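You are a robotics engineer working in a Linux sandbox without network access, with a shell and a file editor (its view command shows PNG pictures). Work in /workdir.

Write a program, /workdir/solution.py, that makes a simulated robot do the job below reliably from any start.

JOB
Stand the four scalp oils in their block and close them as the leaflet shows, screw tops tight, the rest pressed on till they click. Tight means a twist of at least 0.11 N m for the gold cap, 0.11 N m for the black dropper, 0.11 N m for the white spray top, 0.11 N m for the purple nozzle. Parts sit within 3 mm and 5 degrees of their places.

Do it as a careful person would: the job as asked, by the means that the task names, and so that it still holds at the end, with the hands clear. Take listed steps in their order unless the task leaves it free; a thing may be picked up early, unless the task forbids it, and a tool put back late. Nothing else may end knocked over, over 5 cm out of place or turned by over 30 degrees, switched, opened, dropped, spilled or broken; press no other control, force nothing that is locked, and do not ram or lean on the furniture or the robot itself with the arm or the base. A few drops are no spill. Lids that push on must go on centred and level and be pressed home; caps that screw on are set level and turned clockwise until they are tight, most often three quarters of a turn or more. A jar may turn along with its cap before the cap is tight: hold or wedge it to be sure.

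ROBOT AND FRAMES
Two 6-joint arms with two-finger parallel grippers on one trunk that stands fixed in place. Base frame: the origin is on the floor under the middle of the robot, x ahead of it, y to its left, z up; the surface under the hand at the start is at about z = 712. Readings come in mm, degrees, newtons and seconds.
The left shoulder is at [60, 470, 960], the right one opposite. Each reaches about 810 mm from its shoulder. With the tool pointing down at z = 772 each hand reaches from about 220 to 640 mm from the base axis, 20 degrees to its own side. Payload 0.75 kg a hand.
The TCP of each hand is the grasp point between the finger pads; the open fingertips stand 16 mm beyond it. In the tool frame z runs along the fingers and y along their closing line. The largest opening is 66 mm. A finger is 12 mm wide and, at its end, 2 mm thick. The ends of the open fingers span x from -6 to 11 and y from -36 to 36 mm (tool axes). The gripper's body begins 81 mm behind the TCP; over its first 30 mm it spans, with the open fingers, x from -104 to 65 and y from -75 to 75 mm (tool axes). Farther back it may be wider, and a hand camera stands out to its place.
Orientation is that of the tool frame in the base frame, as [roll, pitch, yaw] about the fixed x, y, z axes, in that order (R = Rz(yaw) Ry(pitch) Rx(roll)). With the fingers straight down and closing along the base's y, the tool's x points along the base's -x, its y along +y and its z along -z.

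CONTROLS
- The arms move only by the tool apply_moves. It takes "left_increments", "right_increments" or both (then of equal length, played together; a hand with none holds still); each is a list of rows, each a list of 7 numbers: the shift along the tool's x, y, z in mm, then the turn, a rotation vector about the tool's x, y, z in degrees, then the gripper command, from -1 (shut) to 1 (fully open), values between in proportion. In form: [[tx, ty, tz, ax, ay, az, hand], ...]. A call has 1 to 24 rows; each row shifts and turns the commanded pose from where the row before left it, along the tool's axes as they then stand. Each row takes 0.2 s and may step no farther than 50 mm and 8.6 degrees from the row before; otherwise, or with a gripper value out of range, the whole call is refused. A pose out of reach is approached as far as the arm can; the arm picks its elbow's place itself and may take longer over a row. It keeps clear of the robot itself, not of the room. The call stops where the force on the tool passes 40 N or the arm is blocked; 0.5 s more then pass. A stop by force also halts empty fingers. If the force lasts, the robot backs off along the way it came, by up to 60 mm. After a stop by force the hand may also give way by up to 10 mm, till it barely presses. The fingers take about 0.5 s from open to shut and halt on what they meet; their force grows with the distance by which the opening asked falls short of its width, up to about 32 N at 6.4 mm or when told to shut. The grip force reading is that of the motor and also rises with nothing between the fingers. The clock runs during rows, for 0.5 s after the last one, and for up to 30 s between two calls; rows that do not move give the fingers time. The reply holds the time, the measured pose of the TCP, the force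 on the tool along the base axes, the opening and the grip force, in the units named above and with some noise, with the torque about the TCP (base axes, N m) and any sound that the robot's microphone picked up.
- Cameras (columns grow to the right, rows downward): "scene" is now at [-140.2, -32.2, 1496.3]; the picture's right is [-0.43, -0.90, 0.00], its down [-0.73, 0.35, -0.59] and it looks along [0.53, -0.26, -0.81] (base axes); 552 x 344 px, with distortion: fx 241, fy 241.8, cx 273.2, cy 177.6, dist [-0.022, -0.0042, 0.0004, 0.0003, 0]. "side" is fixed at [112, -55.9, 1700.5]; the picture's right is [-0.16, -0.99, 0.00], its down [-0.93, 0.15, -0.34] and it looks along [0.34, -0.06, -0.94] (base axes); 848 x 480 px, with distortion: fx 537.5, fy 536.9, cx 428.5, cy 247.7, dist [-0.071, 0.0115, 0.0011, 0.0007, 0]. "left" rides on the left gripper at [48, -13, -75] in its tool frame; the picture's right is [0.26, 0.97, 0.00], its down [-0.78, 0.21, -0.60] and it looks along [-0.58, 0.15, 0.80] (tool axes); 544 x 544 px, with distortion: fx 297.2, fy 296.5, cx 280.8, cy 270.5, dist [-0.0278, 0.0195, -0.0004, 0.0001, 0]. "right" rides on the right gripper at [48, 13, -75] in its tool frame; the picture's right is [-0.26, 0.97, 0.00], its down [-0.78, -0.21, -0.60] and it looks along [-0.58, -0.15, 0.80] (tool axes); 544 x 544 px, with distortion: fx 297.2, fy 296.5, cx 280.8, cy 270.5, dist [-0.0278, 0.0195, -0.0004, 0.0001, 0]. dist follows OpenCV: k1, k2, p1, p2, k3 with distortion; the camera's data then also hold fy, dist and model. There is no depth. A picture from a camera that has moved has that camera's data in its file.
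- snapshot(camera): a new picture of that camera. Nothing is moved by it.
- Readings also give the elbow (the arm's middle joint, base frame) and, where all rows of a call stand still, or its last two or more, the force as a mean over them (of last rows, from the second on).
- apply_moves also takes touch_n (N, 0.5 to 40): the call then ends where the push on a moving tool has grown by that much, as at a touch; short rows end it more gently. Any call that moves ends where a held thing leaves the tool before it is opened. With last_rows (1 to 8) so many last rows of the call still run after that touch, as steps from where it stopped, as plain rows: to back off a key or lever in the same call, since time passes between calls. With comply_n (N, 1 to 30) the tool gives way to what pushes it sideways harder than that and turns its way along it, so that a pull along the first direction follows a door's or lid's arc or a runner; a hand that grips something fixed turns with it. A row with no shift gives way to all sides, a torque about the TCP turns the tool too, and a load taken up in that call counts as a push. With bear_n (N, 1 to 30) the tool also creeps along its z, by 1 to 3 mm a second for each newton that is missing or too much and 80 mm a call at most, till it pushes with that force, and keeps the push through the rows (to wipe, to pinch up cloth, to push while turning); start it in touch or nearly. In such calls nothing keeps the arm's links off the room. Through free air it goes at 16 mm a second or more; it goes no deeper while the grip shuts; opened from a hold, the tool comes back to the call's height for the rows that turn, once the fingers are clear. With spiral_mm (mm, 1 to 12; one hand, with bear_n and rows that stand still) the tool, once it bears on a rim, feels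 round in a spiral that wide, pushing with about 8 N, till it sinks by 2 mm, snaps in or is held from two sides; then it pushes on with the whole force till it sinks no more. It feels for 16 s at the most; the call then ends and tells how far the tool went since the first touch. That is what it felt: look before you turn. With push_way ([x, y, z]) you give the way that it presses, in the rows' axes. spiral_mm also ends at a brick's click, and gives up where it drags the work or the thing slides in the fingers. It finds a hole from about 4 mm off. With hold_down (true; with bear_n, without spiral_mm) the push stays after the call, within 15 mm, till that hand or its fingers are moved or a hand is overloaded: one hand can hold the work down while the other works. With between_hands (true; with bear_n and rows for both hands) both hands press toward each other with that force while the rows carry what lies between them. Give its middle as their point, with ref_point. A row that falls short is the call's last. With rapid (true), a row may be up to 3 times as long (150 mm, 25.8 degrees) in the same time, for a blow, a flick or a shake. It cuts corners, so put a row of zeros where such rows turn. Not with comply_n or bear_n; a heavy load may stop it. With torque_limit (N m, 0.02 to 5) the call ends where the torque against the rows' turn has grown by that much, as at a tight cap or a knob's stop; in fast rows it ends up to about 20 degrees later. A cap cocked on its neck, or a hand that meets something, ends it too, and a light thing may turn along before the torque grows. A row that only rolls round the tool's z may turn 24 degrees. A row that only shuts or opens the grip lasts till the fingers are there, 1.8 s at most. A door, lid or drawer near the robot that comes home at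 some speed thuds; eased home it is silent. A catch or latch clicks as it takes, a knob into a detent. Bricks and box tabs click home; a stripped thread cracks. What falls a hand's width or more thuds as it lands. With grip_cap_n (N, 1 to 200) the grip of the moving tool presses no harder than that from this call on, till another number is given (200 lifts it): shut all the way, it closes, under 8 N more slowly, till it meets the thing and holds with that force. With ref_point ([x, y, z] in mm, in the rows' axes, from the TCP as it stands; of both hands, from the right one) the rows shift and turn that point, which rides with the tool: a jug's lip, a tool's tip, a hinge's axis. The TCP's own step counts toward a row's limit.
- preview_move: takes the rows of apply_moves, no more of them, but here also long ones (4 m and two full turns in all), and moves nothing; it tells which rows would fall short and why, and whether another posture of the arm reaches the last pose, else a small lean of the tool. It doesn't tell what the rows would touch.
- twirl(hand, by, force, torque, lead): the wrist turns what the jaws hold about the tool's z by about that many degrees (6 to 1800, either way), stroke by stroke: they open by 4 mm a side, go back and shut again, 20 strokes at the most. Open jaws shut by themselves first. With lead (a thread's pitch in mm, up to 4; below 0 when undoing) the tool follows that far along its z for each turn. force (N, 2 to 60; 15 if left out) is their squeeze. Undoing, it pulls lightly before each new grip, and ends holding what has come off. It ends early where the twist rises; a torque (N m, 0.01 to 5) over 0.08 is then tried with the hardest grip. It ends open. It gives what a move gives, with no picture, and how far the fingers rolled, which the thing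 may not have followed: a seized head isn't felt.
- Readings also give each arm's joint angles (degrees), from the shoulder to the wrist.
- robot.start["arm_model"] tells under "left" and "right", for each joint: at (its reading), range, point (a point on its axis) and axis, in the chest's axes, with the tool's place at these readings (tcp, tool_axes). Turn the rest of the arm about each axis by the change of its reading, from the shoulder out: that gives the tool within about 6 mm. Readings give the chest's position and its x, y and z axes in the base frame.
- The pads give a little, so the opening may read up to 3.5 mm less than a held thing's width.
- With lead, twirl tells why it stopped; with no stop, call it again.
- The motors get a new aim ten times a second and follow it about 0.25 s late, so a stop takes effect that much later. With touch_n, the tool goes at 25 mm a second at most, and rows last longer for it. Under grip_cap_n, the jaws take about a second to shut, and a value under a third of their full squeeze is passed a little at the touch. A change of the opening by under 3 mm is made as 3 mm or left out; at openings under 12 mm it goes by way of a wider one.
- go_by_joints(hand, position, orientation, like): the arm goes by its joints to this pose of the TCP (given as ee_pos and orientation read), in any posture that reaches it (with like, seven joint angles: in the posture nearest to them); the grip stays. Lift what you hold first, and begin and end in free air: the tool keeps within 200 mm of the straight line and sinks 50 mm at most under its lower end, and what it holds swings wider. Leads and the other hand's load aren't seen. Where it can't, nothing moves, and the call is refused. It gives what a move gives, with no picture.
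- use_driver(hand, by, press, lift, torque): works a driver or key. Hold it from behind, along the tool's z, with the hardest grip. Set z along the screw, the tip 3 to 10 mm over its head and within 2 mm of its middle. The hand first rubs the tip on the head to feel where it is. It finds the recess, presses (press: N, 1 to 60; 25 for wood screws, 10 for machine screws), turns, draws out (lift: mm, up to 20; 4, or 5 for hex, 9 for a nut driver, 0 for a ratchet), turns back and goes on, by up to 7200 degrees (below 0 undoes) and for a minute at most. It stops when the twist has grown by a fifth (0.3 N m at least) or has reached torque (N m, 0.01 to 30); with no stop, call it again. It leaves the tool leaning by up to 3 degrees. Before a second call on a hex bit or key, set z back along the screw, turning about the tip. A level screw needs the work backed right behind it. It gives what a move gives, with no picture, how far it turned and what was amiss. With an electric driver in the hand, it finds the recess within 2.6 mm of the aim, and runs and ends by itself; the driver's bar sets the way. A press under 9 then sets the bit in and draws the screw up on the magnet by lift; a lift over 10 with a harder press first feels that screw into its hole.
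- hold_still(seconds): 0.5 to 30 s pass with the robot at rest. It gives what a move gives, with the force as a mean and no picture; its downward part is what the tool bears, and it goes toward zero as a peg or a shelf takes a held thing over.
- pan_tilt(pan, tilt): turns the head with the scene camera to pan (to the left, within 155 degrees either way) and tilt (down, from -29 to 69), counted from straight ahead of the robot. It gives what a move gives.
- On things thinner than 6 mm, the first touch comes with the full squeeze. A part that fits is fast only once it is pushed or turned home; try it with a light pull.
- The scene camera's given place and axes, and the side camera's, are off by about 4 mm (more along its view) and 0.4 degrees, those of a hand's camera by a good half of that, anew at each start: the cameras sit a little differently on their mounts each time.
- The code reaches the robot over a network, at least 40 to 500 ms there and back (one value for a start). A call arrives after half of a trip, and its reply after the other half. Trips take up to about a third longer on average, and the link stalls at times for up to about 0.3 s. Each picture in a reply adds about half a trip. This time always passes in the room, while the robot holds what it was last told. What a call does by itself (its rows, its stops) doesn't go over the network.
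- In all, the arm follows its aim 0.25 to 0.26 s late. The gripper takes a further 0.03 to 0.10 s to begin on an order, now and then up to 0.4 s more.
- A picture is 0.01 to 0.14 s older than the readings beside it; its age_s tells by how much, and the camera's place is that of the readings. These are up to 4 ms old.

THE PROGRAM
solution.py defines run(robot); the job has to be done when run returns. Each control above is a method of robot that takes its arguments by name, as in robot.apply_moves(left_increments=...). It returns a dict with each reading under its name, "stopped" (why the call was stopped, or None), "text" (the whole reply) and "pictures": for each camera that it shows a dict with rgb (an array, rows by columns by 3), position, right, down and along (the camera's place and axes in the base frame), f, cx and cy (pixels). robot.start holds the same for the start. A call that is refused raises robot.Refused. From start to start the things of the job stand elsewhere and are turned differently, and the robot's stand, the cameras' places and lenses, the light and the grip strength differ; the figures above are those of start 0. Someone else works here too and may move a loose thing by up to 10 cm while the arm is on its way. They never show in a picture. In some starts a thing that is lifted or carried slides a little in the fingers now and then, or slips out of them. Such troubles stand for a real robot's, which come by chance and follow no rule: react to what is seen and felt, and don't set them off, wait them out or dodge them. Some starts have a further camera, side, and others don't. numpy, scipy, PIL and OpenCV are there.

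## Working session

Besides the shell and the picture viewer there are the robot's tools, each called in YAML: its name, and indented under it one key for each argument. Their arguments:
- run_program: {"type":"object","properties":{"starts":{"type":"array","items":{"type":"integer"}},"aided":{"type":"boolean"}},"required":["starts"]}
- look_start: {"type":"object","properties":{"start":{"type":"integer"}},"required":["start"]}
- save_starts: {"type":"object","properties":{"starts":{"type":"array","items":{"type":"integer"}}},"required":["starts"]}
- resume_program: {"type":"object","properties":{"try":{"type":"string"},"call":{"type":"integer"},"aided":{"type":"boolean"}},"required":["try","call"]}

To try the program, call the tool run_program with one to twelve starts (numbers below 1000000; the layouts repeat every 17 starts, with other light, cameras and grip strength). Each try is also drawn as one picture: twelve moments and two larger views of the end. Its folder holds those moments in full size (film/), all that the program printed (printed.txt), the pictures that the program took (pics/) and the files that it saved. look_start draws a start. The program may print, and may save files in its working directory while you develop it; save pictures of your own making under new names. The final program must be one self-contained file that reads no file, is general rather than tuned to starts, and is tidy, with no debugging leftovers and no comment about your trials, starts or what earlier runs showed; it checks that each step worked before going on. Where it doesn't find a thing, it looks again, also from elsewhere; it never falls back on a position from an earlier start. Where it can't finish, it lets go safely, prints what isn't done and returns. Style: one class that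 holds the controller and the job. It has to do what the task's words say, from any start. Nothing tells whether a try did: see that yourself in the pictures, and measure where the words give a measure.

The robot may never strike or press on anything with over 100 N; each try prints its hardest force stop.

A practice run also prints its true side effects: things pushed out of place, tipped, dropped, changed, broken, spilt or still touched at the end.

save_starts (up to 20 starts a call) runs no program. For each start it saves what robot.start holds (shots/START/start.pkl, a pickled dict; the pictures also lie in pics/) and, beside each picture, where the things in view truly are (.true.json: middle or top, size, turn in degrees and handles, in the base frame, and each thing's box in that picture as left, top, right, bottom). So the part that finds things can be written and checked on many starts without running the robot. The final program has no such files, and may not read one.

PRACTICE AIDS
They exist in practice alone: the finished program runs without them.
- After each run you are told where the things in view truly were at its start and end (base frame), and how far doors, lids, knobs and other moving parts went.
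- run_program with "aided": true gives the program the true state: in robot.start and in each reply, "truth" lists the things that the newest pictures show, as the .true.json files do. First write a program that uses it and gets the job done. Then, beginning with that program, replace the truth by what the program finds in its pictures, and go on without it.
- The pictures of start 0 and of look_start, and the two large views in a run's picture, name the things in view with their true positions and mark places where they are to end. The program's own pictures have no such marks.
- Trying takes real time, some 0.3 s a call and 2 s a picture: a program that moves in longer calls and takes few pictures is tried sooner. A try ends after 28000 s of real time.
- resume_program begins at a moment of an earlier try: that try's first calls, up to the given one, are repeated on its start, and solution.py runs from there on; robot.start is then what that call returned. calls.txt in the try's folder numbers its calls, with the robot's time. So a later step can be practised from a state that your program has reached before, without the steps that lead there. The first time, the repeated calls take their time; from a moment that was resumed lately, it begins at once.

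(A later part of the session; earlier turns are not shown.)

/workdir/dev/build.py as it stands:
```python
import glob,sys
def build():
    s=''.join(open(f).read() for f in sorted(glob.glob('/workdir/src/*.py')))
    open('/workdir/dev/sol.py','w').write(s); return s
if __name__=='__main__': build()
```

```bash
cd /workdir; cat src/c_block.py dev/watch.py dev/shots.py tmp/t16.py; ls runs; cat solution.py
```

```text
# ---------------------------------------------------------------- pictures

def project(picture, points, camera=None):
    local = apply(inverse(picture.camera if camera is None else camera), points)
    return local[..., :2] / np.maximum(local[..., 2:], 1.0) * picture.focus + picture.centre


def rays(picture, pixels):
    flat = (np.asarray(pixels) - picture.centre) / picture.focus
    return unit(vector(flat[..., 0], flat[..., 1], 1) @ picture.camera[:3, :3].T)


def on_level(picture, pixels, z):
    """Where the pixels' rays meet the level z."""
    eye, ray = picture.camera[:3, 3], rays(picture, pixels)
    return eye + ray * (z - eye[2]) / np.minimum(ray[..., 2:], -1e-3)


def sample(image, pixels):
    """The image's values at a row or a table of pixel places; zero outside."""
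    places = np.asarray(pixels, np.float32).reshape(len(pixels), -1, 2)
    values = cv2.remap(image, places[..., 0], places[..., 1], cv2.INTER_LINEAR)
    return values.reshape(np.shape(pixels)[:-1] + image.shape[2:])


def fill_hull(mask, pixels, value):
    hull = cv2.convexHull(np.clip(pixels, -5000, 5000).astype(np.float32))
    cv2.fillConvexPoly(mask, np.round(hull * 16).astype(np.int32), value, shift=4)


def edge_normals(picture, camera, points, tangents, outward):
    """The pixels of edge points and the unit normals there, turned to the outward side."""
    pixels = project(picture, points, camera)
    along = unit(project(picture, points + tangents * 0.2, camera) - pixels)
    normals = vector(-along[:, 1], along[:, 0])
    sides = ((project(picture, points + outward * 0.2, camera) - pixels) * normals).sum(1)
    return pixels, normals * np.sign(sides)[:, None]


def cross_lines(image, pixels, normals, reach):
    """The image along each normal, in half pixels, and the offsets of those samples."""
    offsets = np.arange(-reach, reach + 0.1, 0.5)
    lines = pixels[:, None] + normals[:, None] * offsets[:, None]
    aside = vector(-normals[:, 1], normals[:, 0])[:, None]
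    return sum(sample(image, lines + aside * k) for k in (-1.5, 0, 1.5)) / 3, offsets


def strongest(score, offsets):
    """Each line's peak, the nearer one preferred: its offset to a fraction of a pixel and its height."""
    k = np.clip((score * np.exp(-0.5 * (offsets / offsets[-1]) ** 2)).argmax(1), 1, len(offsets) - 2)
    before, peak, after = (score[np.arange(len(k)), k + d] for d in (-1, 0, 1))
    return offsets[k] + 0.5 * np.clip(0.5 * (before - after) / np.minimum(before - 2 * peak + after, -1e-6), -1, 1), peak


def find_edges(picture, camera, model, reach, seen=None):
    """Matches a model's edge points to the picture. Edges marked dark are darker on their outward side."""
    pixels, normals = edge_normals(picture, camera, model.points, model.tangents, model.outward)
    values, offsets = cross_lines(picture.lab, pixels, normals, reach + 1)
    slope = values[:, 2:] - values[:, :-2]
    offset, height = strongest(np.where(model.dark[:, None], -slope[..., 0], norm(slope * [1, 2, 2])), offsets[1:-1])
    good = (height > 1) & (sample(picture.clear if seen is None else seen, pixels) > 0.99)
    return Record(points=model.points[good], pixels=(pixels + normals * offset[:, None])[good], normals=normals[good])


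def misses(picture, camera, edges):
    """How far the matched edge points lie from their edges, in pixels."""
    return ((project(picture, edges.points, camera) - edges.pixels) * edges.normals).sum(1)


def solve(residuals, start, scales, spread=None, softness=0.5, rounds=6, trust=1.0, slack=0.0):
    """Gauss-Newton steps that discount outliers; spread ties the unknowns to zero, with slack less so from afar."""
    x, scales = np.array(start, float), np.asarray(scales, float)
    for _ in range(rounds):
        r, pull = residuals(x), 1 / np.hypot(1e3 * scales if spread is None else spread, slack * x)
        slopes = np.array([(residuals(x + d) - r) * 1e3 for d in np.diag(scales * 1e-3)]).T
        weights = np.sqrt(trust / (softness ** 2 + r ** 2))
        x += scales * np.linalg.lstsq(np.r_[slopes * weights[:, None], np.diag(pull * scales)],
                                      -np.r_[r * weights, pull * x], rcond=None)[0]
    return x


def edge_model(lines):
    """Edge points from lines given as (start, end, outward direction, dark, number of points)."""
    rows = [(np.add(a, np.subtract(b, a) * (k + 0.5) / count), unit(np.subtract(b, a)), outward, dark)
            for a, b, outward, dark, count in lines for k in range(count)]
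    points, tangents, outward, dark = map(np.array, zip(*rows))
    return Record(points=points, tangents=tangents, outward=outward, dark=dark)


def finger_edges(gap):
    """The fingertips' outline as the hand's own camera sees it, in the tool frame."""
    lines = []
    for s in (-1, 1):
        y = s * gap / 2
        lines += [((-1.8, y, 14), (-5.6, y, -4), (1, 0, 0), True, 10),
                  ((8.85, y + s * 2.0, 14), (14.4, y + s * 14.05, -14), (-1, 0, 0), True, 12),
                  ((-0.5, y, 16), (7.5, y, 16), (0, s, -0.2), True, 8)]
    return edge_model(lines)


def finger_corners(gap, side):
    """The corners of one finger, in the tool frame."""
    levels = ((16, -1.4, 8.4, 1.5), (0, -6, 12, 8), (-14, -11, 16, 14), (-55, -28, 31, 27))
    return np.array([(x, side * (gap / 2 + y), z) for z, back, front, thick in levels
                     for x in (back, front) for y in (0, thick)])


# ---------------------------------------------------------------- the block

BLOCK_SIZE = np.array([72.0, 264.0, 34.0])
POCKETS = {'brown': (96, 28.5), 'blue': (34, 35.5), 'green': (-30, 39.5), 'pink': (-96, 43.5)}


def block_edges():
    """The rim of the block's top and its pockets, from the middle of the top."""
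    rectangles = [(0, BLOCK_SIZE[:2] / 2, False)] + [(y, (width / 2, width / 2), True) for y, width in POCKETS.values()]
    lines = []
    for y, half, pocket in rectangles:
        for out in np.array([(1, 0, 0), (0, 1, 0), (-1, 0, 0), (0, -1, 0)]):
            middle = [0, y, -1.3 if pocket else 0] + out * [*half, 0]
            along = np.cross(UP, out) * [half[0] - 2, half[1] - 2, 0]
            lines.append((middle - along, middle + along, -out if pocket else out, pocket,
                          8 if pocket else int(norm(along) / 3)))
    return edge_model(lines)


BLOCK_EDGES = block_edges()


def match_block(picture, near, reach, yaws, scale=2.0):
    """Searches a view from above for the block's pockets; gives the score and the block's pose."""
    half = int(reach / scale) + 75
    y, x = np.mgrid[-half:half + 1, -half:half + 1] * scale
    level = TABLE + BLOCK_SIZE[2]
    pixels = project(picture, vector(near[0] + x, near[1] + y, level))
    light = cv2.GaussianBlur(np.log(sample(picture.lab[..., 0], pixels) + 5), (0, 0), 1.0)
    slope = vector(cv2.Sobel(light, -1, 1, 0), cv2.Sobel(light, -1, 0, 1))
    slope *= cv2.erode(sample(picture.clear, pixels), np.ones((7, 7)))[..., None] / (norm(slope)[..., None] + 0.25)
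    slope = cv2.GaussianBlur(slope.astype(np.float32), (0, 0), 1.0)
    points, outward = BLOCK_EDGES.points[BLOCK_EDGES.dark], BLOCK_EDGES.outward[BLOCK_EDGES.dark]
    best = (-1.0, None)
    for yaw, size in itertools.product(yaws, (0.93, 0.965, 1.0, 1.035, 1.07)):
        spots = np.round(apply(turn('z', yaw), points)[:, :2] * size / scale).astype(int) + 75
        span = 2 * (half - 75) + 1
        score = -sum(slope[v:v + span, u:u + span] @ n for (u, v), n in
                     zip(spots, apply(turn('z', yaw), outward)[:, :2].astype(np.float32))) / len(spots)
        v, u = np.unravel_index(score.argmax(), score.shape)
        if score[v, u] > best[0]:
            spot = np.add(near[:2], (np.array([u, v]) - half + 75) * scale)
            best = (score[v, u], shift(*spot, level) @ turn('z', yaw) @ np.diag([size, size, 1, 1]))
    return best


def fit_block(picture, guess):
    """The block's edges in the picture, from a rough pose; None where they don't fit."""
    points = BLOCK_EDGES.points
    wanted = project(picture, apply(guess, points))
    start = inverse(shift(guess[:3, 3]) @ turn('z', np.arctan2(guess[1, 0], guess[0, 0]))) @ picture.camera
    scales = [1, 1, 1, DEG, DEG, DEG]
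    x = solve(lambda x: (project(picture, points, pose_of(x) @ start) - wanted).ravel(), np.zeros(6), scales)
    for reach in (7, 5, 4, 3, 2):
        edges = find_edges(picture, pose_of(x) @ start, BLOCK_EDGES, reach)
        if len(edges.points) < 90:
            return None
        x = solve(lambda x: misses(picture, pose_of(x) @ start, edges), x, scales,
                  [50, 50, 50, 6 * DEG, 6 * DEG, 6 * DEG], reach / 4, 3)
    edges.error = np.median(np.abs(misses(picture, pose_of(x) @ start, edges)))
    edges.camera = pose_of(x) @ start
    return edges if edges.error < 0.45 else None


def read_pose(reply, hand):
    pose = shift(reply[hand + '_ee_pos'])
    pose[:3, :3] = Rotation.from_euler('xyz', reply[hand + '_orientation'], degrees=True).as_matrix()
    return pose


def read_joints(reply, hand):
    """The joint readings, sharpened by the finer reading of the tool's pose."""
    q = np.array(reply[hand + '_joint angles'])[[0, 1, 3, 4, 5, 6]] * JOINT_SIGN[hand] * DEG
    seen, model = read_pose(reply, hand), tool_at(hand, q)
    off = np.r_[(seen - model)[:3, 3], step_of(seen @ inverse(model))[3:]]
    weights = np.array([10, 10, 10, 2000, 2000, 2000])
    return q + np.linalg.lstsq(np.r_[jacobian(q) * weights[:, None], np.eye(6) * 1000],
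                               np.r_[off * weights, np.zeros(6)], rcond=None)[0]


def true_camera(picture, error):
    """Where the camera really was, given the arm's errors."""
    hand, q = picture.hand, picture.joints
    tool = tool_at(hand, q, error) @ picture.rest
    return tool @ pose_of(error[12:]) @ CAMERA_MOUNT[hand]


def make_picture(raw, reply, hand, error):
    """A hand camera's picture without distortion, with its pose and the part that the fingers leave clear."""
    matrix = np.array([[raw['f'], 0, raw['cx']], [0, raw['fy'], raw['cy']], [0, 0, 1]])
    maps = cv2.initUndistortRectifyMap(matrix, np.array(raw['dist']), None, matrix, raw['rgb'].shape[1::-1], cv2.CV_32F)
    rgb = cv2.remap(raw['rgb'], *maps, cv2.INTER_CUBIC, borderMode=cv2.BORDER_REPLICATE)
    told = shift(raw['position'])
    told[:3, :3] = Rotation.from_matrix(np.stack([raw['right'], raw['down'], raw['along']], 1)).as_matrix()
    q = read_joints(reply, hand)
    picture = Record(hand=hand, joints=q, rest=inverse(tool_at(hand, q)) @ told @ inverse(CAMERA_MOUNT[hand]),
                     gap=reply[hand + '_finger_gap'], focus=np.diag(matrix)[:2], centre=matrix[:2, 2], rgb=rgb,
                     lab=cv2.GaussianBlur(cv2.cvtColor(rgb / np.float32(255), cv2.COLOR_RGB2Lab), (0, 0), 0.7))
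    picture.camera, picture.tool = true_camera(picture, error), tool_at(hand, q, error) @ picture.rest
    clear = np.zeros(rgb.shape[:2], np.uint8)
    clear[3:-3, 3:-3] = 1
    for side in (-1, 1):
        fill_hull(clear, project(picture, finger_corners(picture.gap, side), pose_of(error[12:]) @ CAMERA_MOUNT[hand]), 0)
    picture.clear = cv2.erode(clear, np.ones((7, 7))).astype(np.float32)
    return picture
"""logging subclass for practice runs"""
from probe import *
import copy,traceback,functools
KEY={v:k for k,v in NAMES.items()}; KEY['stand']='dropper stand'
class Tap:
    def __init__(s,robot,owner): s.r=robot; s.o=owner; s.start=robot.start; s.Refused=robot.Refused; s.n=0
    def __getattr__(s,name):
        def call(**kw):
            s.n+=1; r=getattr(s.r,name)(**kw)
            for t in r.get('truth') or []: s.o.tr[t['name']]=t
            if name=='snapshot': s.o.seen={t['name']:t for t in r.get('truth') or []}
            h=[l for l in r['text'].split('\n') if l.startswith('heard')]
            if h or r.get('stopped'): s.o.say('  !',name,h or '',(r.get('stopped') or '')[:90])
            return r
        return call
class Watch(OilSet):
    def __init__(s,robot):
        s.tr={}; s.seen={}; s.out=open('log.txt','w'); s.shots=[]; s.stage=''; super().__init__(Tap(robot,s))
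    def say(s,*a): print('%d/%.0f'%(s.robot.n,s.reply['time_s']),*a,file=s.out,flush=True)
    def key(s,p): return 'stand' if p is s.stand else [k for k,q in s.parts.items() if q is p][0]
    def W(s): return s.block@inverse(shift(*s.tr['marble bottle block']['centre'][:2],746))
    def off(s,p,pose):
        t=s.seen.get(KEY[s.key(p)])
        if not t: return ''
        d=(inverse(s.W())@pose@[0,0,(p.low+p.high)/2,1])[:3]-t['centre']
        a=''
        if t['tilt']>30 and p is not s.stand: a='dyaw %.0f'%(wrap(np.arctan2(pose[1,2],pose[0,2])-(t['yaw']-90)*DEG)/DEG)
        return 'err %s tilt %.0f/%.0f %s'%(d.round(1),np.arccos(pose[2,2].clip(-1,1))/DEG,t['tilt'],a)
    def snapshot(s,hand):
        raw=s.robot.snapshot(camera=hand)['pictures'][hand]; a=s.arms[hand]
        s.shots.append(dict(n=s.robot.n,stage=s.stage,hand=hand,raw={**raw,'rgb':cv2.imencode('.png',raw['rgb'])[1]},reply={k:v for k,v in s.reply.items() if k.startswith((hand,'time'))},error=a.error.copy(),table=a.table,block=s.block,seen=s.seen,
            parts={s.key(p):(p.pose,p.state) for p in (s.stand,*s.parts.values())},load=a.load and (s.key(a.load.part),a.load.pose,a.load.taken)))
        p=make_picture(raw,s.reply,hand,a.error); p.n=s.robot.n; return p
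    def state(s,name):
        d={k:v for k,v in s.__dict__.items() if k not in('robot','reply','out','shots')}
        d['arms']={h:Record(**{**a.__dict__,'views':[],'fingers':[]}) for h,a in s.arms.items()}; d['fixtures']={k:v for k,v in s.fixtures.items() if k!='clutter'}
        pickle.dump(d,open(f'state_{s.robot.n}.pkl','wb')); s.say('== state',name)
    def restore(s,path):
        s.__dict__.update(pickle.load(open(path,'rb'))); new={**make_parts(),'stand':make_stand()}
        for p in (s.stand,*s.parts.values()): p.__dict__.update({a:b for a,b in new[s.key(p)].__dict__.items() if a not in('pose','state','done')})
        s.robot.n=int(path.split('_')[-1][:-4])
        if len(s.clutter): s.fixtures['clutter']=cloud(s.clutter)
        s.prepare=lambda:None
    def survey(s): s.stage='survey'; s.state('survey'); r=super().survey(); s.say('clutter',len(s.clutter),'bare',len(s.bare)); return r
    def sightings(s,p,pics):
        F=super().sightings(p,pics); s.say('  sight',s.key(p),len(pics),' | '.join('%s %s %.2f %.1f'%(f.state[:3],middle_of(p,f.pose)[:2].round(),f.support,f.sight) for f in F[:3])); return F
    def locate(s,p,pics):
        s.stage='locate '+s.key(p); r=super().locate(p,pics); s.say('located',s.key(p),p.state,r and s.off(p,p.pose)); return r
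    def plan(s,p,*a):
        t=time.time(); m=super().plan(p,*a); s.say('plan',s.key(p),m.hand,'lean',round(m.lean/DEG),'w',m.hold.width,m.state,m.place[:3,3].round(),'cost %.1f %.1fs'%(m.cost,time.time()-t)); return m
    def pick(s,p,m): s.stage='pick '+s.key(p); super().pick(p,m); s.say('picked gap',s.reply[m.hand+'_finger_gap'],s.reply[m.hand+'_grip_force'])
    def refit(s,p,pics):
        f=fit_part(pics,p,p.pose,SPREAD[p.state],s.obstacles(p),reaches=(14,7,3,2)); s.say('  refit s%.2f v%.2f'%(f.support,f.sight),(middle_of(p,f.pose)-middle_of(p)).round(1),s.off(p,f.pose)); super().refit(p,pics)
    def look_at_load(s,h):
        pic=super().look_at_load(h); l=s.arms[h].load; f=fit_part([pic],l.part,pic.tool@l.pose,SPREAD['held'],[],reaches=(2,)); pads=shift(PAD_X,0,8)
        s.say('  load s%.2f'%f.support,(step_of(inverse(pads)@l.pose@inverse(l.taken)@pads)/[1,1,1,DEG,DEG,DEG]).round(1),s.off(l.part,pic.tool@l.pose)); return pic
    def measure_seat(s,p,pics):
        T=super().measure_seat(p,pics); s.say('  seat',s.key(p),(T-s.goal_of(p))[:3,3].round(1)); return T
    def set_on(s,h,o):
        s.stage='set '+s.key(s.arms[h].load.part); r=super().set_on(h,o); s.say('set_on',s.stage[4:],o,r); return r
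    def sink(s,h,place,hs):
        for z in hs:
            r=super().sink(h,place,[z]); d=(s.tool(h)@s.arms[h].load.pose-place)[:3,3]; s.say('    sink %.1f'%z,d.round(1),r)
            if not r: return False
        return True
    def put_down(s,h,*a): s.stage='put'; super().put_down(h,*a)
    def press(s,h):
        z=s.tool(h)[2,3]; r=super().press(h); s.say('press',r,'dz %.1f'%(s.tool(h)[2,3]-z),s.reply[h+'_ft_force']); return r
    def plan_strokes(s,p):
        s.stage='screw '+s.key(p); m=super().plan_strokes(p); s.say('strokes',m.hand,'lean',round(m.lean/DEG),'span',round(np.ptp(m.angles)/DEG),'score %.1f'%m.score); return m
    def play(s,h,goals,**kw):
        T=s.tool(h); r=super().play(h,goals,**kw)
        if 'torque_limit' in kw: s.say('  stroke %.0f'%(step_of(s.tool(h)@inverse(T))[5]/DEG),'gap',s.reply[h+'_finger_gap'],s.reply[h+'_torque'])
        return r
    def seated_height(s,p,pics):
        T,z=super().seated_height(p,pics); s.say('seated',s.key(p),'%.1f'%z,s.off(p,T)); return T,z
    def inspect(s,p): s.stage='inspect '+s.key(p); super().inspect(p)
    def fetch_early(s,p):
        if p is s.parts['brown']: s.state('fetch')
        if not p.done: super().fetch_early(p)
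    def mount(s,p):
        if not p.done: s.state(s.key(p)); super().mount(p)
    def make_safe(s): s.say('MAKE SAFE',traceback.format_exc(-1).strip().split('\n')[-1]); s.stage='safe'; super().make_safe()
    def persist(s,step,*a,**k):
        def wrapped(*a):
            try: return step(*a)
            except Exception as e: s.say('FAILED',repr(e)[:200],[f.name for f in traceback.extract_tb(e.__traceback__)][1:]); raise
        return super().persist(wrapped,*a,**k)
    def go(s):
        t=time.time(); c=time.process_time()
        try: s.work()
        finally: pickle.dump(s.shots,open('shots.pkl','wb')); print('calls',s.robot.n,'pics',len(s.shots),'sim',s.reply['time_s'],'real %.0f cpu %.0f'%(time.time()-t,time.process_time()-c))
from watch import *
import off
def shots(run): 
    return {d['n']:d for d in pickle.load(open(glob.glob(f'/workdir/runs/{run:03d}_*/shots.pkl')[0] if isinstance(run,int) else run,'rb'))}
def pic(d):
    raw={**d['raw'],'rgb':cv2.imdecode(d['raw']['rgb'],1)}; p=make_picture(raw,d['reply'],d['hand'],d['error'])
    if d['table'] is not None: p.shares=colour_shares(p,d['table'])
    return p
def world(d):
    s=OilSet(Record(start=off.st)); s.block=d['block']; s.arms[d['hand']].error=d['error']
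    for k,(pose,state) in d['parts'].items():
        p=s.stand if k=='stand' else s.parts[k]; p.pose,p.state=pose,state
    return s
def over(p,part,pose,obs=(),im=None):
    im=cv2.resize(p.rgb,None,fx=2,fy=2,interpolation=cv2.INTER_CUBIC) if im is None else im
    e=outline(p,part,pose,list(obs)); px=e.pixels.copy()
    if len(px):
        match_outline(p,likeness(p,part),e,2)
        for a,w in zip(px,e.weights): cv2.circle(im,tuple(int(v) for v in (a*2+.5)*4),6,(0,255,255) if w>.5 else (255,0,0),-1,cv2.LINE_AA,2)
    return im
def show(run,ns,cols=3,size=540,zoom=None):
    S=shots(run); ims=[]
    for n in ns:
        d=S[n]; p=pic(d); s=world(d); im=cv2.resize(p.rgb,None,fx=2,fy=2,interpolation=cv2.INTER_CUBIC)
        if d['load']:
            part=s.parts[d['load'][0]]; f=fit_part([p],part,p.tool@d['load'][1],SPREAD['held'],[],p.tool@shift(PAD_X,0,8),(14,7,3,2)); im=over(p,part,f.pose,im=im)
        for k,q in s.parts.items():
            if q.pose is not None and q.state!='held' and (inverse(p.camera)@q.pose)[2,3]>30: im=over(p,q,q.pose,s.obstacles(q)[1:],im)
        if zoom: im=im[zoom[1]*2:zoom[3]*2,zoom[0]*2:zoom[2]*2]
        ims.append(im)
    viz.sheet(ims,'/workdir/tmp/a.png',cols,['%d %s'%(n,S[n]['stage']) for n in ns],size=size)
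if __name__=='__main__':
    a=sys.argv[1:]; show(int(a[0]) if a[0].isdigit() else a[0],list(map(int,a[1:])),cols=3 if len(a)<8 else 4,size=540 if len(a)<8 else 400)
import sys; sys.path.insert(0,'dev')
from shots import *
S=shots(int(sys.argv[1])); lo,hi=map(int,sys.argv[2:4]); first={}; last={}; ims=[]; lab=[]
for n,d in S.items():
    if not d['load'] or not lo<=n<=hi: continue
    k=d['load'][0]; s=world(d); part=s.parts[k]; p=pic(d); pads=p.tool@shift(PAD_X,0,8); taken=first.setdefault(k,d['load'][2])
    f=fit_part([p],part,p.tool@taken,SPREAD['held'],[],pads,(10,6,3,2,2),.6,p.tool@last.get(k,taken)); last[k]=inverse(p.tool)@f.pose
    W=s.block@inverse(shift(446,90,746)); t=d['seen'].get(KEY[k]); b=fit_pocket([p],s.block,0,s.obstacles()[1:]+solids(part,f.pose))
    Wl=b@inverse(s.block)@W; e=(inverse(Wl)@f.pose@[0,0,(part.low+part.high)/2,1])[:3]-t['centre'] if t else ''
    print(n,k,'s%.2f'%f.support,(step_of(inverse(pads)@f.pose@inverse(p.tool@taken)@pads)/[1,1,1,DEG,DEG,DEG]).round(1),np.round(e,1),'tilt %.1f'%(np.arccos(f.pose[2,2])/DEG),t and t['tilt'])
    c=project(p,middle_of(part,f.pose)[None])[0]; r=60 if k in('plug','tip') else 150; ims.append(viz.crop(over(p,part,f.pose),c*2,r*2,150/r)); lab.append(n)
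viz.sheet(ims[:18],'tmp/a.png',6,lab,size=260)
002_start0
003_start5
004_start5
005_start5
006_start5
006_start8
007_start5
008_start0
008_start3
008_start5
009_start22
009_start5
010_start5
011_start17
011_start18
011_start19
011_start20
011_start21
011_start22
011_start23
011_start24
011_start25
012_start26
012_start27
012_start28
012_start29
012_start30
012_start31
012_start32
012_start33
013_start5
014_start5
015_start5
016_start5
017_start5
018_start5
019_start5
020_start5
021_start5
022_start5
023_start5
import sys; sys.path.insert(0,'/workdir/dev')
from watch import *
def run(robot):
    s=Watch(robot); s.restore('/workdir/runs/022_start5/state_161.pkl')
    try:
        for k,p in s.parts.items():
            s.stage='model '+k; m=middle_of(p); d=150 if p.period==90 else 115
            for el in (20,50):
                for az in (45,135,180,225,315):
                    try: s.look_at(m,d,(np.cos(az*DEG)*np.cos(el*DEG),np.sin(az*DEG)*np.cos(el*DEG),np.sin(el*DEG)),p)
                    except Failed as e: print(k,e)
    finally: pickle.dump(s.shots,open('shots.pkl','wb'))
```

```bash
cd /workdir; grep -n "== state plug" -A60 runs/022_start5/log.txt | cut -c1-170; python3 dev/build.py; python3 tmp/t16.py 22 511 560
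```

```text
223:511/805 == state plug
224-511/805 plan plug left lean -45 w 16 set [447. 187. 800.] cost 6.1 0.0s
225-513/810   refit s1.27 v0.84 [ 0.2 -0.1  0.2] err [ 1.2 -0.3  0.6] tilt 0/0 
226-516/814   refit s1.14 v1.63 [0.3 0.2 0.3] err [ 1.5 -0.   1. ] tilt 0/0 
227-523/823 picked gap 15.1 18.0
228-525/827   load s0.42 [ 0.7 -0.3  1.1  0.3  4.7  0.2] err [-0.5 -1.9 -0.5] tilt 5/0 
229-527/830   load s0.59 [-0.8 -0.1  0.2  0.2  7.3  0.1] err [-0.4  0.2 -1. ] tilt 7/0 
230-529/832   load s0.62 [-0.3 -0.4  0.9  0.4  1.9  0.2] err [ 0.1 -0.7 -0.8] tilt 2/0 
231-529/832   seat brown [-0.1  0.6  0.1]
232-529/832   seat plug [ 0.7  0.9 -0. ]
233-532/836   load s0.44 [ 0.8 -0.3  1.   0.3  3.1  0.2] err [ 0.2 -1.6 -0. ] tilt 1/2 
234-532/836   seat brown [-0.1  0.6  0.1]
235-532/836   seat plug [ 0.7  0.9 -0.1]
236-539/844     sink 8.5 [0.8 0.5 8.1] True
237-540/845     sink 6.0 [ 0.8 -0.4  8.1] True
238-541/846     sink 3.5 [ 0.7 -0.9  7.7] False
239-542/846   load s0.41 [ 1.  -0.3  1.3  0.3  4.4  0.1] err [-0.2 -2.2 -0.8] tilt 2/7 
240-542/846 set_on plug (0, 0) False
241-545/851   load s0.53 [ 1.2 -0.3  1.4  0.3  4.3  0.1] err [-0.2 -3.  -1.1] tilt 0/11 
242-547/854   load s0.42 [ 1.2 -0.   1.2 -0.1  3.6 -0.1] err [-1.1 -1.7 -0.4] tilt 1/11 
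243-549/856   load s0.84 [ 0. -0.  0. -0. -0.  0.] err [-2.5 -2.6 -9.6] tilt 5/11 
244-549/856   seat brown [-0.1  0.5 -0.1]
245-549/856   seat plug [ 0.8  0.2 -0.2]
246-552/860   load s0.82 [ 0.1  0.1 -0.  -0.4 -0.3 -0.3] err [-1.8 -1.4 -9.4] tilt 1/16 
247-552/860   seat brown [-0.2  0.6 -0. ]
248-552/860   seat plug [ 0.8  0.2 -0.2]
249-559/868     sink 8.5 [-0.6 -0.2  5.7] True
250-560/869     sink 6.0 [-0.7  0.3  3.6] True
251-561/870     sink 3.5 [-0.5  0.6  0.7] True
252-562/871     sink 1.0 [-0.8  0.8 -1. ] True
253-563/872     sink 0.5 [-0.8  0.6 -1. ] True
254-564/873     sink -2.0 [-0.3  0.2 -0.9] True
255-565/874     sink -4.0 [ 0.1 -0.5 -1. ] False
256-566/874   load s0.93 [ 0.   0.1 -0.  -0.5  0.  -0.3] err [-1.8 -1.9 -9.6] tilt 1/17 
257-566/874 set_on plug (0, 0) True
258-567/876 press False dz -6.3 [-1.5, -0.3, 10.2]
259-570/880   load s0.39 [ 0. -0.  0.  0. -0.  0.] err [-3.9 -7.3 -9.9] tilt 20/51 dyaw 175
260-572/882   load s0.31 [-0.1 -0.1  0.   0.2 -1.2  0. ] err [ -4.2  -7.4 -10.6] tilt 18/51 dyaw 176
261-574/885   load s0.37 [ 0.  -0.1  0.2  0.2 -2.7  0.1] err [-3.7 -6.9 -9.9] tilt 17/51 dyaw 176
262-574/885   seat brown [-0.3  0.8  0.1]
263-574/885   seat plug [ 0.6  0.1 -0. ]
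264-577/889   load s0.49 [0. 0. 0. 0. 0. 0.] err [ 0.1  0.4 -3.6] tilt 31/68 dyaw -3
265-577/889   seat brown [-0.3  0.9  0.2]
266-577/889   seat plug [0.8 0.1 0.2]
267-581/895     sink 8.5 [ 0.5 -0.4  6.6] True
268-582/896     sink 6.0 [ 0.2 -0.5  4. ] True
269-583/898     sink 3.5 [ 1.2 -0.9  3.9] True
270-584/898     sink 1.0 [ 1.8 -1.6  3.4] False
271-585/898   load s0.32 [-0.3 -0.  -0.   0.1 -0.3  0. ] err [-1.2 -1.7 -3.9] tilt 0/39 dyaw -71
272-585/898 set_on plug (1.4, 0) True
273-588/904 press False dz -6.7 [-2.6, 0.0, 21.8]
274-591/907   load s0.43 [-0. -0.  0.  0.  0.  0.] err [ 0.2  1.3 -8.5] tilt 5/54 dyaw -2
275-593/910   load s0.58 [ 0.  0.  0. -0.  0. -0.] err [ -3.7  -5.1 -12.2] tilt 1/54 dyaw 127
276-595/912   load s0.70 [ 0. -0. -0.  0.  0.  0.] err [-2.5 -3.4 -6. ] tilt 10/54 dyaw 167
277-595/912   seat brown [-0.2  0.3 -0.2]
278-595/912   seat plug [ 0.5  0.5 -0.5]
279-598/916   load s0.57 [-0.3  0.1 -0.2 -0.2  1.8 -0. ] err [-2.3 -2.6 -6.9] tilt 2/64 dyaw 166
280-598/916   seat brown [-0.1  0.5 -0.1]
281-598/916   seat plug [ 0.6  0.5 -0.4]
282-604/923     sink 8.5 [0.5 0.5 7.6] True
283-605/924     sink 6.0 [0.5 1.1 4.5] True
--
444:842/1216 == state plug
445-842/1216 plan plug left lean -5 w 16 set [447. 187. 800.] cost 4.0 0.0s
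446-844/1219   refit s0.55 v1.00 [6.8 4.7 0. ] err [-0.2 -1.3  3. ] tilt 0/90 dyaw -146
447-847/1222   refit s0.52 v2.00 [-0.2  0.2 -0. ] err [-0.4 -1.1  3. ] tilt 0/90 dyaw -158
448-852/1228   ! apply_moves  stopped in row 3 (left hand): the held thing left the tool; the commanded pose is now the 
449-852/1230 FAILED Failed('the roller ball plug left the fingers') ['mount', 'mount', 'transfer', 'pick', 'pick', 'slide', 'move', 'play', 'play', 'lose']
450-852/1230 MAKE SAFE NoneType: None
451-855/1234 == state survey
452-910/1313 clutter 11151 bare 353
453-910/1313   sight plug 9 sta [311.  65.] 0.00 0.0 | lyi [311.  63.] 0.00 0.0 | rac [ 436. -250.] 0.00 0.0
454-910/1313 located plug None False
455-910/1313 == state survey
456-966/1396 clutter 10796 bare 354
457-966/1396   sight plug 9 sta [311.  63.] 0.00 0.0 | lyi [311.  63.] 0.00 0.0 | rac [ 436. -250.] 0.00 0.0
458-966/1396 located plug None False
459-966/1396 == state survey
460-1022/1478 clutter 10933 bare 354
461-1022/1478   sight plug 9 sta [311.  63.] 0.00 0.0 | lyi [313.  63.] 0.00 0.0 | rac [ 436. -250.] 0.00 0.0
462-1022/1478 located plug None False
463-1022/1478 MAKE SAFE NoneType: None
464-1024/1482 == state survey
465-1080/1563 clutter 10916 bare 353
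466-1080/1563   sight plug 9 sta [311.  64.] 0.00 0.0 | lyi [311.  63.] 0.00 0.0 | rac [ 436. -250.] 0.00 0.0
467-1080/1563 located plug None False
468-1080/1563 == state survey
469-1136/1646 clutter 10524 bare 354
470-1136/1646   sight plug 9 sta [309.  65.] 0.00 0.0 | lyi [311.  63.] 0.00 0.0 | rac [ 436. -250.] 0.00 0.0
471-1136/1646 located plug None False
472-1136/1646 == state survey
473-1192/1729 clutter 10932 bare 352
474-1192/1729   sight plug 9 sta [310.  64.] 0.00 0.0 | lyi [311.  63.] 0.00 0.0 | rac [ 436. -250.] 0.00 0.0
475-1192/1729 located plug None False
476-1192/1729 MAKE SAFE NoneType: None
477-1194/1734 == state survey
478-1250/1816 clutter 10505 bare 354
479-1250/1816   sight plug 9 sta [310.  63.] 0.00 0.0 | lyi [311.  63.] 0.00 0.0 | rac [ 436. -250.] 0.00 0.0
480-1250/1816 located plug None False
481-1250/1816 == state survey
482-1306/1899 clutter 10776 bare 353
483-1306/1899   sight plug 9 sta [310.  64.] 0.00 0.0 | lyi [311.  63.] 0.00 0.0 | rac [ 436. -250.] 0.00 0.0
484-1306/1899 located plug None False
485-1306/1899 == state survey
486-1362/1983 clutter 10967 bare 351
487-1362/1983   sight plug 9 sta [311.  63.] 0.00 0.0 | lyi [311.  63.] 0.00 0.0 | rac [ 436. -250.] 0.00 0.0
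488-1362/1983 located plug None False
489-1362/1983 MAKE SAFE NoneType: None
490-1364/1988 == state survey
491-1420/2070 clutter 10699 bare 353
492-1420/2070   sight plug 9 sta [311.  64.] 0.00 0.0 | lyi [311.  63.] 0.00 0.0 | rac [ 436. -250.] 0.00 0.0
493-1420/2070 located plug None False
494-1420/2070 == state survey
495-1476/2153 clutter 10871 bare 351
496-1476/2153   sight plug 9 sta [312.  63.] 0.00 0.0 | lyi [311.  61.] 0.00 0.0 | rac [ 436. -250.] 0.00 0.0
497-1476/2153 located plug None False
498-1476/2153 == state survey
499-1532/2236 clutter 10787 bare 351
500-1532/2236   sight plug 9 lyi [715.  96.] 0.17 3.0 | rac [ 436. -250.] 0.00 0.0 | rac [ 424. -196.] 0.00 0.0
501-1538/2254   sight plug 2 sta [674.  70.] 0.29 2.0 | lyi [710. 122.] 0.25 2.0 | lyi [677.  56.] 0.22 2.0
502-1538/2254 located plug None False
503-1538/2254 MAKE SAFE NoneType: None
525 plug s0.70 [-2.9  0.9  7.  -0.3  0.4 -0.2] [-2.1 -3.  -7.3] tilt 0.5 0
527 plug s0.92 [-3.   0.8  6.8 -0.2  0.8 -0.2] [-2.7 -2.5 -8.7] tilt 0.7 0
529 plug s0.79 [-2.4  0.5  5.6 -0.3  1.  -0.2] [-1.4 -2.  -5.2] tilt 0.9 0
532 plug s0.72 [-2.7  0.5  6.2 -0.3  1.3 -0.2] [-0.9 -2.6 -6.3] tilt 1.0 2
542 plug s0.75 [-3.6  1.1  8.5 -0.2  0.9 -0.2] [-2.  -3.4 -9.3] tilt 2.0 7
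545 plug s0.55 [ 0.3  0.3  4.2 -0.2  0.4 -0.2] [-1.  -3.7 -3.8] tilt 4.3 11
547 plug s0.60 [ 1.7  1.1  1.3 -0.1  0.1 -0.1] [-1.9 -1.5 -0.1] tilt 4.8 11
549 plug s0.79 [-3.3  0.9  7.9 -0.2  0.8 -0.2] [-4.2 -2.9 -9.3] tilt 3.8 11
552 plug s0.86 [-3.9  1.2  9.3 -0.2  1.1 -0.2] [ -1.6  -1.2 -10.1] tilt 8.0 16
```

View /workdir/tmp/a.png

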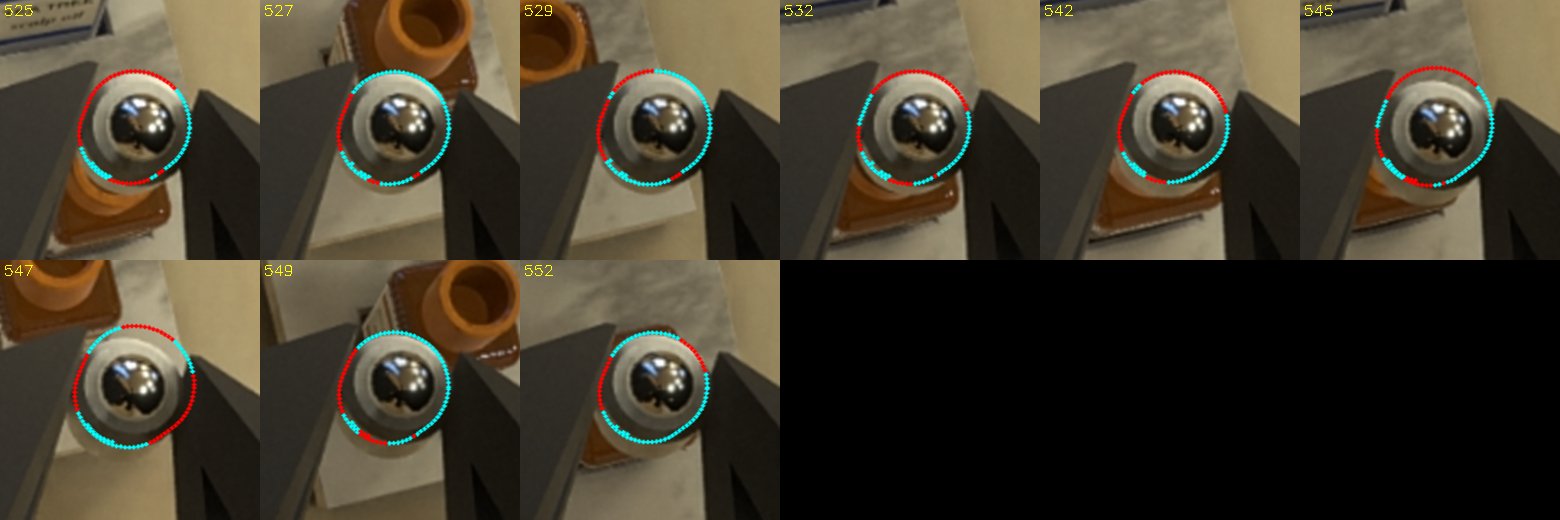

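```bash
cd /workdir; for r in 013 014 015 016 017 018 019 020 021; do echo "== $r"; wc -l runs/${r}_start5/printed.txt; grep -i -n "plug" runs/${r}_start5/printed.txt | head -3 | cut -c1-160; done; grep "picked gap" runs/022_start5/log.txt; cat dev/probe.py | head -110
```

```text
== 013
23 runs/013_start5/printed.txt
10:plug left -45 15.1 {'centre': [410.0, -143.0, 843.0], 'yaw': 14.0, 'tilt': 0, 'z': [832.0, 855.0]} [ 411.64 -141.3   838.74]
11:saved plug t 269.5
== 014
12 runs/014_start5/printed.txt
== 015
30 runs/015_start5/printed.txt
7:plan plug left -45 set [447.66 186.73 800.  ] 6.0
17:plug None [446.0, 186.0, 805.0] -44.0 0 gap 28.1 0.0 [ 0.3 -1.1 -1.8] [-0.05 -0.1   0.06] []
18:saved plug t 308.3
== 016
17 runs/016_start5/printed.txt
5:plug None [445.0, 187.0, 803.0] -44.0 0 gap 28.1 0.1 [ 2.5 -0.9 -2.1] [-0.03  0.02  0.01] []
6:saved plug2 t 329.7
== 017
46 runs/017_start5/printed.txt
== 018
28 runs/018_start5/printed.txt
== 019
18 runs/019_start5/printed.txt
== 020
28 runs/020_start5/printed.txt
== 021
40 runs/021_start5/printed.txt
174/391 picked gap 26.5 23.7
219/450 picked gap 33.5 22.8
259/505 picked gap 37.7 18.9
475/757 picked gap 41.6 18.2
523/823 picked gap 15.1 18.0
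from dv import *
NAMES={'brown square bottle':'brown','blue square bottle':'blue','green square bottle':'green','pink square bottle':'pink','roller ball plug':'plug','gold cap':'gold','black dropper':'dropper','white spray top':'spray','clear spray cover':'cover','purple nozzle':'nozzle','red tip cap':'tip'}
def true_pose(part,t):
    y=np.radians(t['yaw'])
    if t['tilt']>30: R=turn('z',y-np.pi/2)@turn('y',np.radians(t['tilt'])); state='lying'
    else: R=turn('z',y); state='standing'
    T=shift(t['centre'])@R@shift(0,0,-(part.low+part.high)/2)
    if state=='lying' and t['centre'][2]<740: T[2,3]=TABLE+part.lying[0]
    elif state=='standing' and abs(T[2,3]+part.low-TABLE)<2: T[2,3]=TABLE-part.low
    elif abs(T[2,3]-792)<1.5 and part.period!=90: T[2,3]=792; state='racked'
    return T,state
def set_truth(s,tr,W=np.eye(4)):
    for n,k in NAMES.items():
        if n in tr: T,s.parts[k].state=true_pose(s.parts[k],tr[n]); s.parts[k].pose=W@T
    if 'dropper stand' in tr:
        t=tr['dropper stand']; T=W@shift(t['centre'])@turn('z',np.radians(t['yaw'])); s.fixtures['stand']=box(T,(170,44,80)); s.fixtures['foot']=box(T@shift(0,0,-37),(170,80,6))
    if 'leaflet' in tr:
        t=tr['leaflet']; T=W@shift(t['centre'])@turn('z',np.radians(t['yaw']+90))
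        for i in range(5): s.fixtures['leaflet%d'%i]=box(T@shift(-96+i*30+50,0,-133+i*53+26),(100,420,53))
    s.fixtures['kit']=box(s.block@shift(0,-775,15),(600,600,100))
def layout(n):
    m=17+n%17
    return pickle.load(open(glob.glob(f'/workdir/runs/01[12]_start{m}/tr.pkl')[0],'rb'))
class Probe(OilSet):
    tag=''
    def __init__(s,robot): super().__init__(robot); s.log=[]; s.tr={}
    def snapshot(s,hand,tag=None):
        r=s.robot.snapshot(camera=hand); raw=r['pictures'][hand]
        s.log.append(dict(hand=hand,raw=dict(raw),reply={k:v for k,v in s.reply.items() if k not in('pictures','truth','arm_model','text')},truth=r.get('truth'),tag=tag or s.tag,load={h:a.load and (a.load.part.name,a.load.pose) for h,a in s.arms.items()},error={h:a.error.copy() for h,a in s.arms.items()},block=s.block))
        s.seen={t['name']:t for t in r.get('truth') or []}; s.tr.update(s.seen)
        return make_picture(raw,s.reply,hand,s.arms[hand].error)
    def W(s): return s.block@inverse(shift(*s.tr['marble bottle block']['centre'][:2],746))
    def truth(s,key,hand=None):
        n=[n for n,k in NAMES.items() if k==key][0]
        for cam in ([hand] if hand else [])+['scene']:
            if cam=='scene': s.seen={t['name']:t for t in s.robot.snapshot(camera=cam)['truth']}
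            else: s.snapshot(cam,key)
            if n in s.seen: t=s.seen[n]; return dict(centre=t['centre'],yaw=t['yaw'],tilt=t['tilt'],z=t['foot_top_z'])
    def refresh(s,part,hand):
        key=[k for k,p in s.parts.items() if p is part][0]; t=s.truth(key,hand)
        if t:
            T,st=true_pose(part,t); T=s.W()@T
            if st=='lying' or part.period==90:
                d=step_of(inverse(part.pose)@T)
                if st!='lying': T=T@turn('z',wrap(d[5],np.pi/2)-d[5])
                part.pose=T
            else: part.pose=part.pose.copy(); part.pose[:3,3]=T[:3,3]
    def setup(s,n=8):
        s.tag='block'
        for h in HANDS: s.take_aim(h); s.park(h)
        for h in HANDS:
            p=s.find_block(h)
            for q in s.block_views(h,p,n): s.travel(h,q,rest=2); s.learn_from_block(s.snapshot(h))
        s.tag=''
    def save(s,name):
        d={k:v for k,v in s.__dict__.items() if k not in('robot','log','reply')}
        import copy; d['arms']={h:Record(**{**a.__dict__,'views':[],'fingers':[]}) for h,a in s.arms.items()}
        pickle.dump(d,open(f'/workdir/tmp/state_{name}.pkl','wb')); print('saved',name,'t',s.reply['time_s'])
    def load(s,name):
        s.__dict__.update(pickle.load(open(f'/workdir/tmp/state_{name}.pkl','rb'))); new=make_parts()
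        for k,p in s.parts.items(): p.__dict__.update({a:b for a,b in new[k].__dict__.items() if a not in('pose','state')})
    def refix(s,n):
        keep={k:(p.pose,p.state) for k,p in s.parts.items()}; set_truth(s,layout(n),s.W())
        for k,p in s.parts.items(): p.pose,p.state=keep[k]
    def dump(s): pickle.dump(s.log,open('log.pkl','wb'))
    def show(s,hand,tag,dist=(170,),n=2):
        """other camera looks at the held part from the side"""
        load=s.arms[hand].load; other=HANDS[1-HANDS.index(hand)]; act=s.active
        T=s.tool(hand)@load.pose; mid=(T@[0,0,(load.part.low+load.part.high)/2,1])[:3]; s.snapshot(hand,'own '+tag)
        poses=view_poses(other,mid,dist,(20,35,50,65,80),range(-180,180,30),range(-60,61,15),above=20); q=s.solve_joints(other,poses)
        mine=apply(s.tool(hand),gripper_points(30)); obs=s.obstacles()+[box(shift(p),(30,30,30)) for p in mine[::4]]
        ok=(joint_room(q)>5*DEG); poses,q=poses[ok],q[ok]; ok=clearance(apply(poses,gripper_points(66)),obs)>25; poses,q=poses[ok],q[ok]
        d=unit((poses@CAMERA_MOUNT[other])[:,:3,3]-mid); c=abs(d@T[:3,2])+.5*abs(d@s.tool(hand)[:3,1])
        if len(c):
            s.active=None; s.fixtures.update({i:b for i,b in enumerate(obs[-len(mine[::4]):])}); s.travel(other,q[c.argmin()],rest=2); s.snapshot(other,'side '+tag); s.park(other)
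            s.fixtures={k:v for k,v in s.fixtures.items() if isinstance(k,str)}; s.active=act
    def f(s,h): return np.array(s.reply.get(h+'_mean force',s.reply[h+'_ft_force']))
    def sound(s): return [l for l in s.reply['text'].split('\n') if not l.startswith(('left','right','time_s','chest','head'))]
    def key(s,part): return [k for k,p in s.parts.items() if p is part][0]
    def rep(s,h,tag,part=None):
        l=s.arms[h].load; part=part or l.part; t=s.truth(s.key(part),h) or {}
        b=(inverse(s.W())@s.tool(h)@l.pose@[0,0,(part.low+part.high)/2,1])[:3] if l else None
        print(tag,b,t.get('centre'),t.get('yaw'),t.get('tilt'),'gap',s.reply[h+'_finger_gap'],s.reply[h+'_grip_force'],s.f(h),np.array(s.reply[h+'_torque']),s.sound()); return t
    def fix(s,h):
        l=s.arms[h].load; p=l.part; t=s.truth(s.key(p),h); T=s.tool(h)@l.pose
        d=(s.W()@np.r_[t['centre'],1]-T@[0,0,(p.low+p.high)/2,1])[:3]; l.pose=inverse(s.tool(h))@shift(d)@T; return d
    def fetch(s,k,goal,rise):
        p=s.parts[k]
        while True:
            m=s.plan(p,goal,rise); h=m.hand; print('plan',k,h,round(m.lean/DEG),m.state,m.place[:3,3],round(m.cost,1)); s.pick(p,m); s.rep(h,'lifted')
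            if m.state=='set': s.bring(h,m.place,rise); return m
            s.bring(h,m.place,30); s.rep(h,'over'); s.fix(h); print('rest',s.lower(h,m.place)); s.rep(h,'down'); s.release(h,m.state); s.rep(h,'free',p)
    def approach(s,h,place,z):
        l=s.arms[h].load
        for i in range(2):
            T=shift(0,0,z)@place@inverse(l.pose); s.slide(h,T,10,rest=0); s.settle(h,T,(l.pose@[0,0,l.part.low,1])[:3],tolerance=.6)
            if i==0: print('fix',s.fix(h))
        return place@inverse(l.pose)
    def press(s,h,tool,forces):
        q=s.solve_joints(h,tool)
        for F in forces:
            s.arms[h].way=np.clip((s.solve_joints(h,shift(0,0,-1)@tool)-q)/(0.03*DEG),-1,1)
            st=s.play(h,[q],pushes=[(0,0,-F)],rest=2); s.rep(h,'press %d'%F)
            if 'snap' in s.reply['text'] or 'click' in s.reply['text'] or st: break
    def on_stroke(s,part,hand,turned,stopped):
        t=s.truth(s.key(part),hand); print('  stroke',round(turned/DEG),t['centre'],t['yaw'],t['tilt'],s.reply[hand+'_finger_gap'],(stopped or '')[:50])
```

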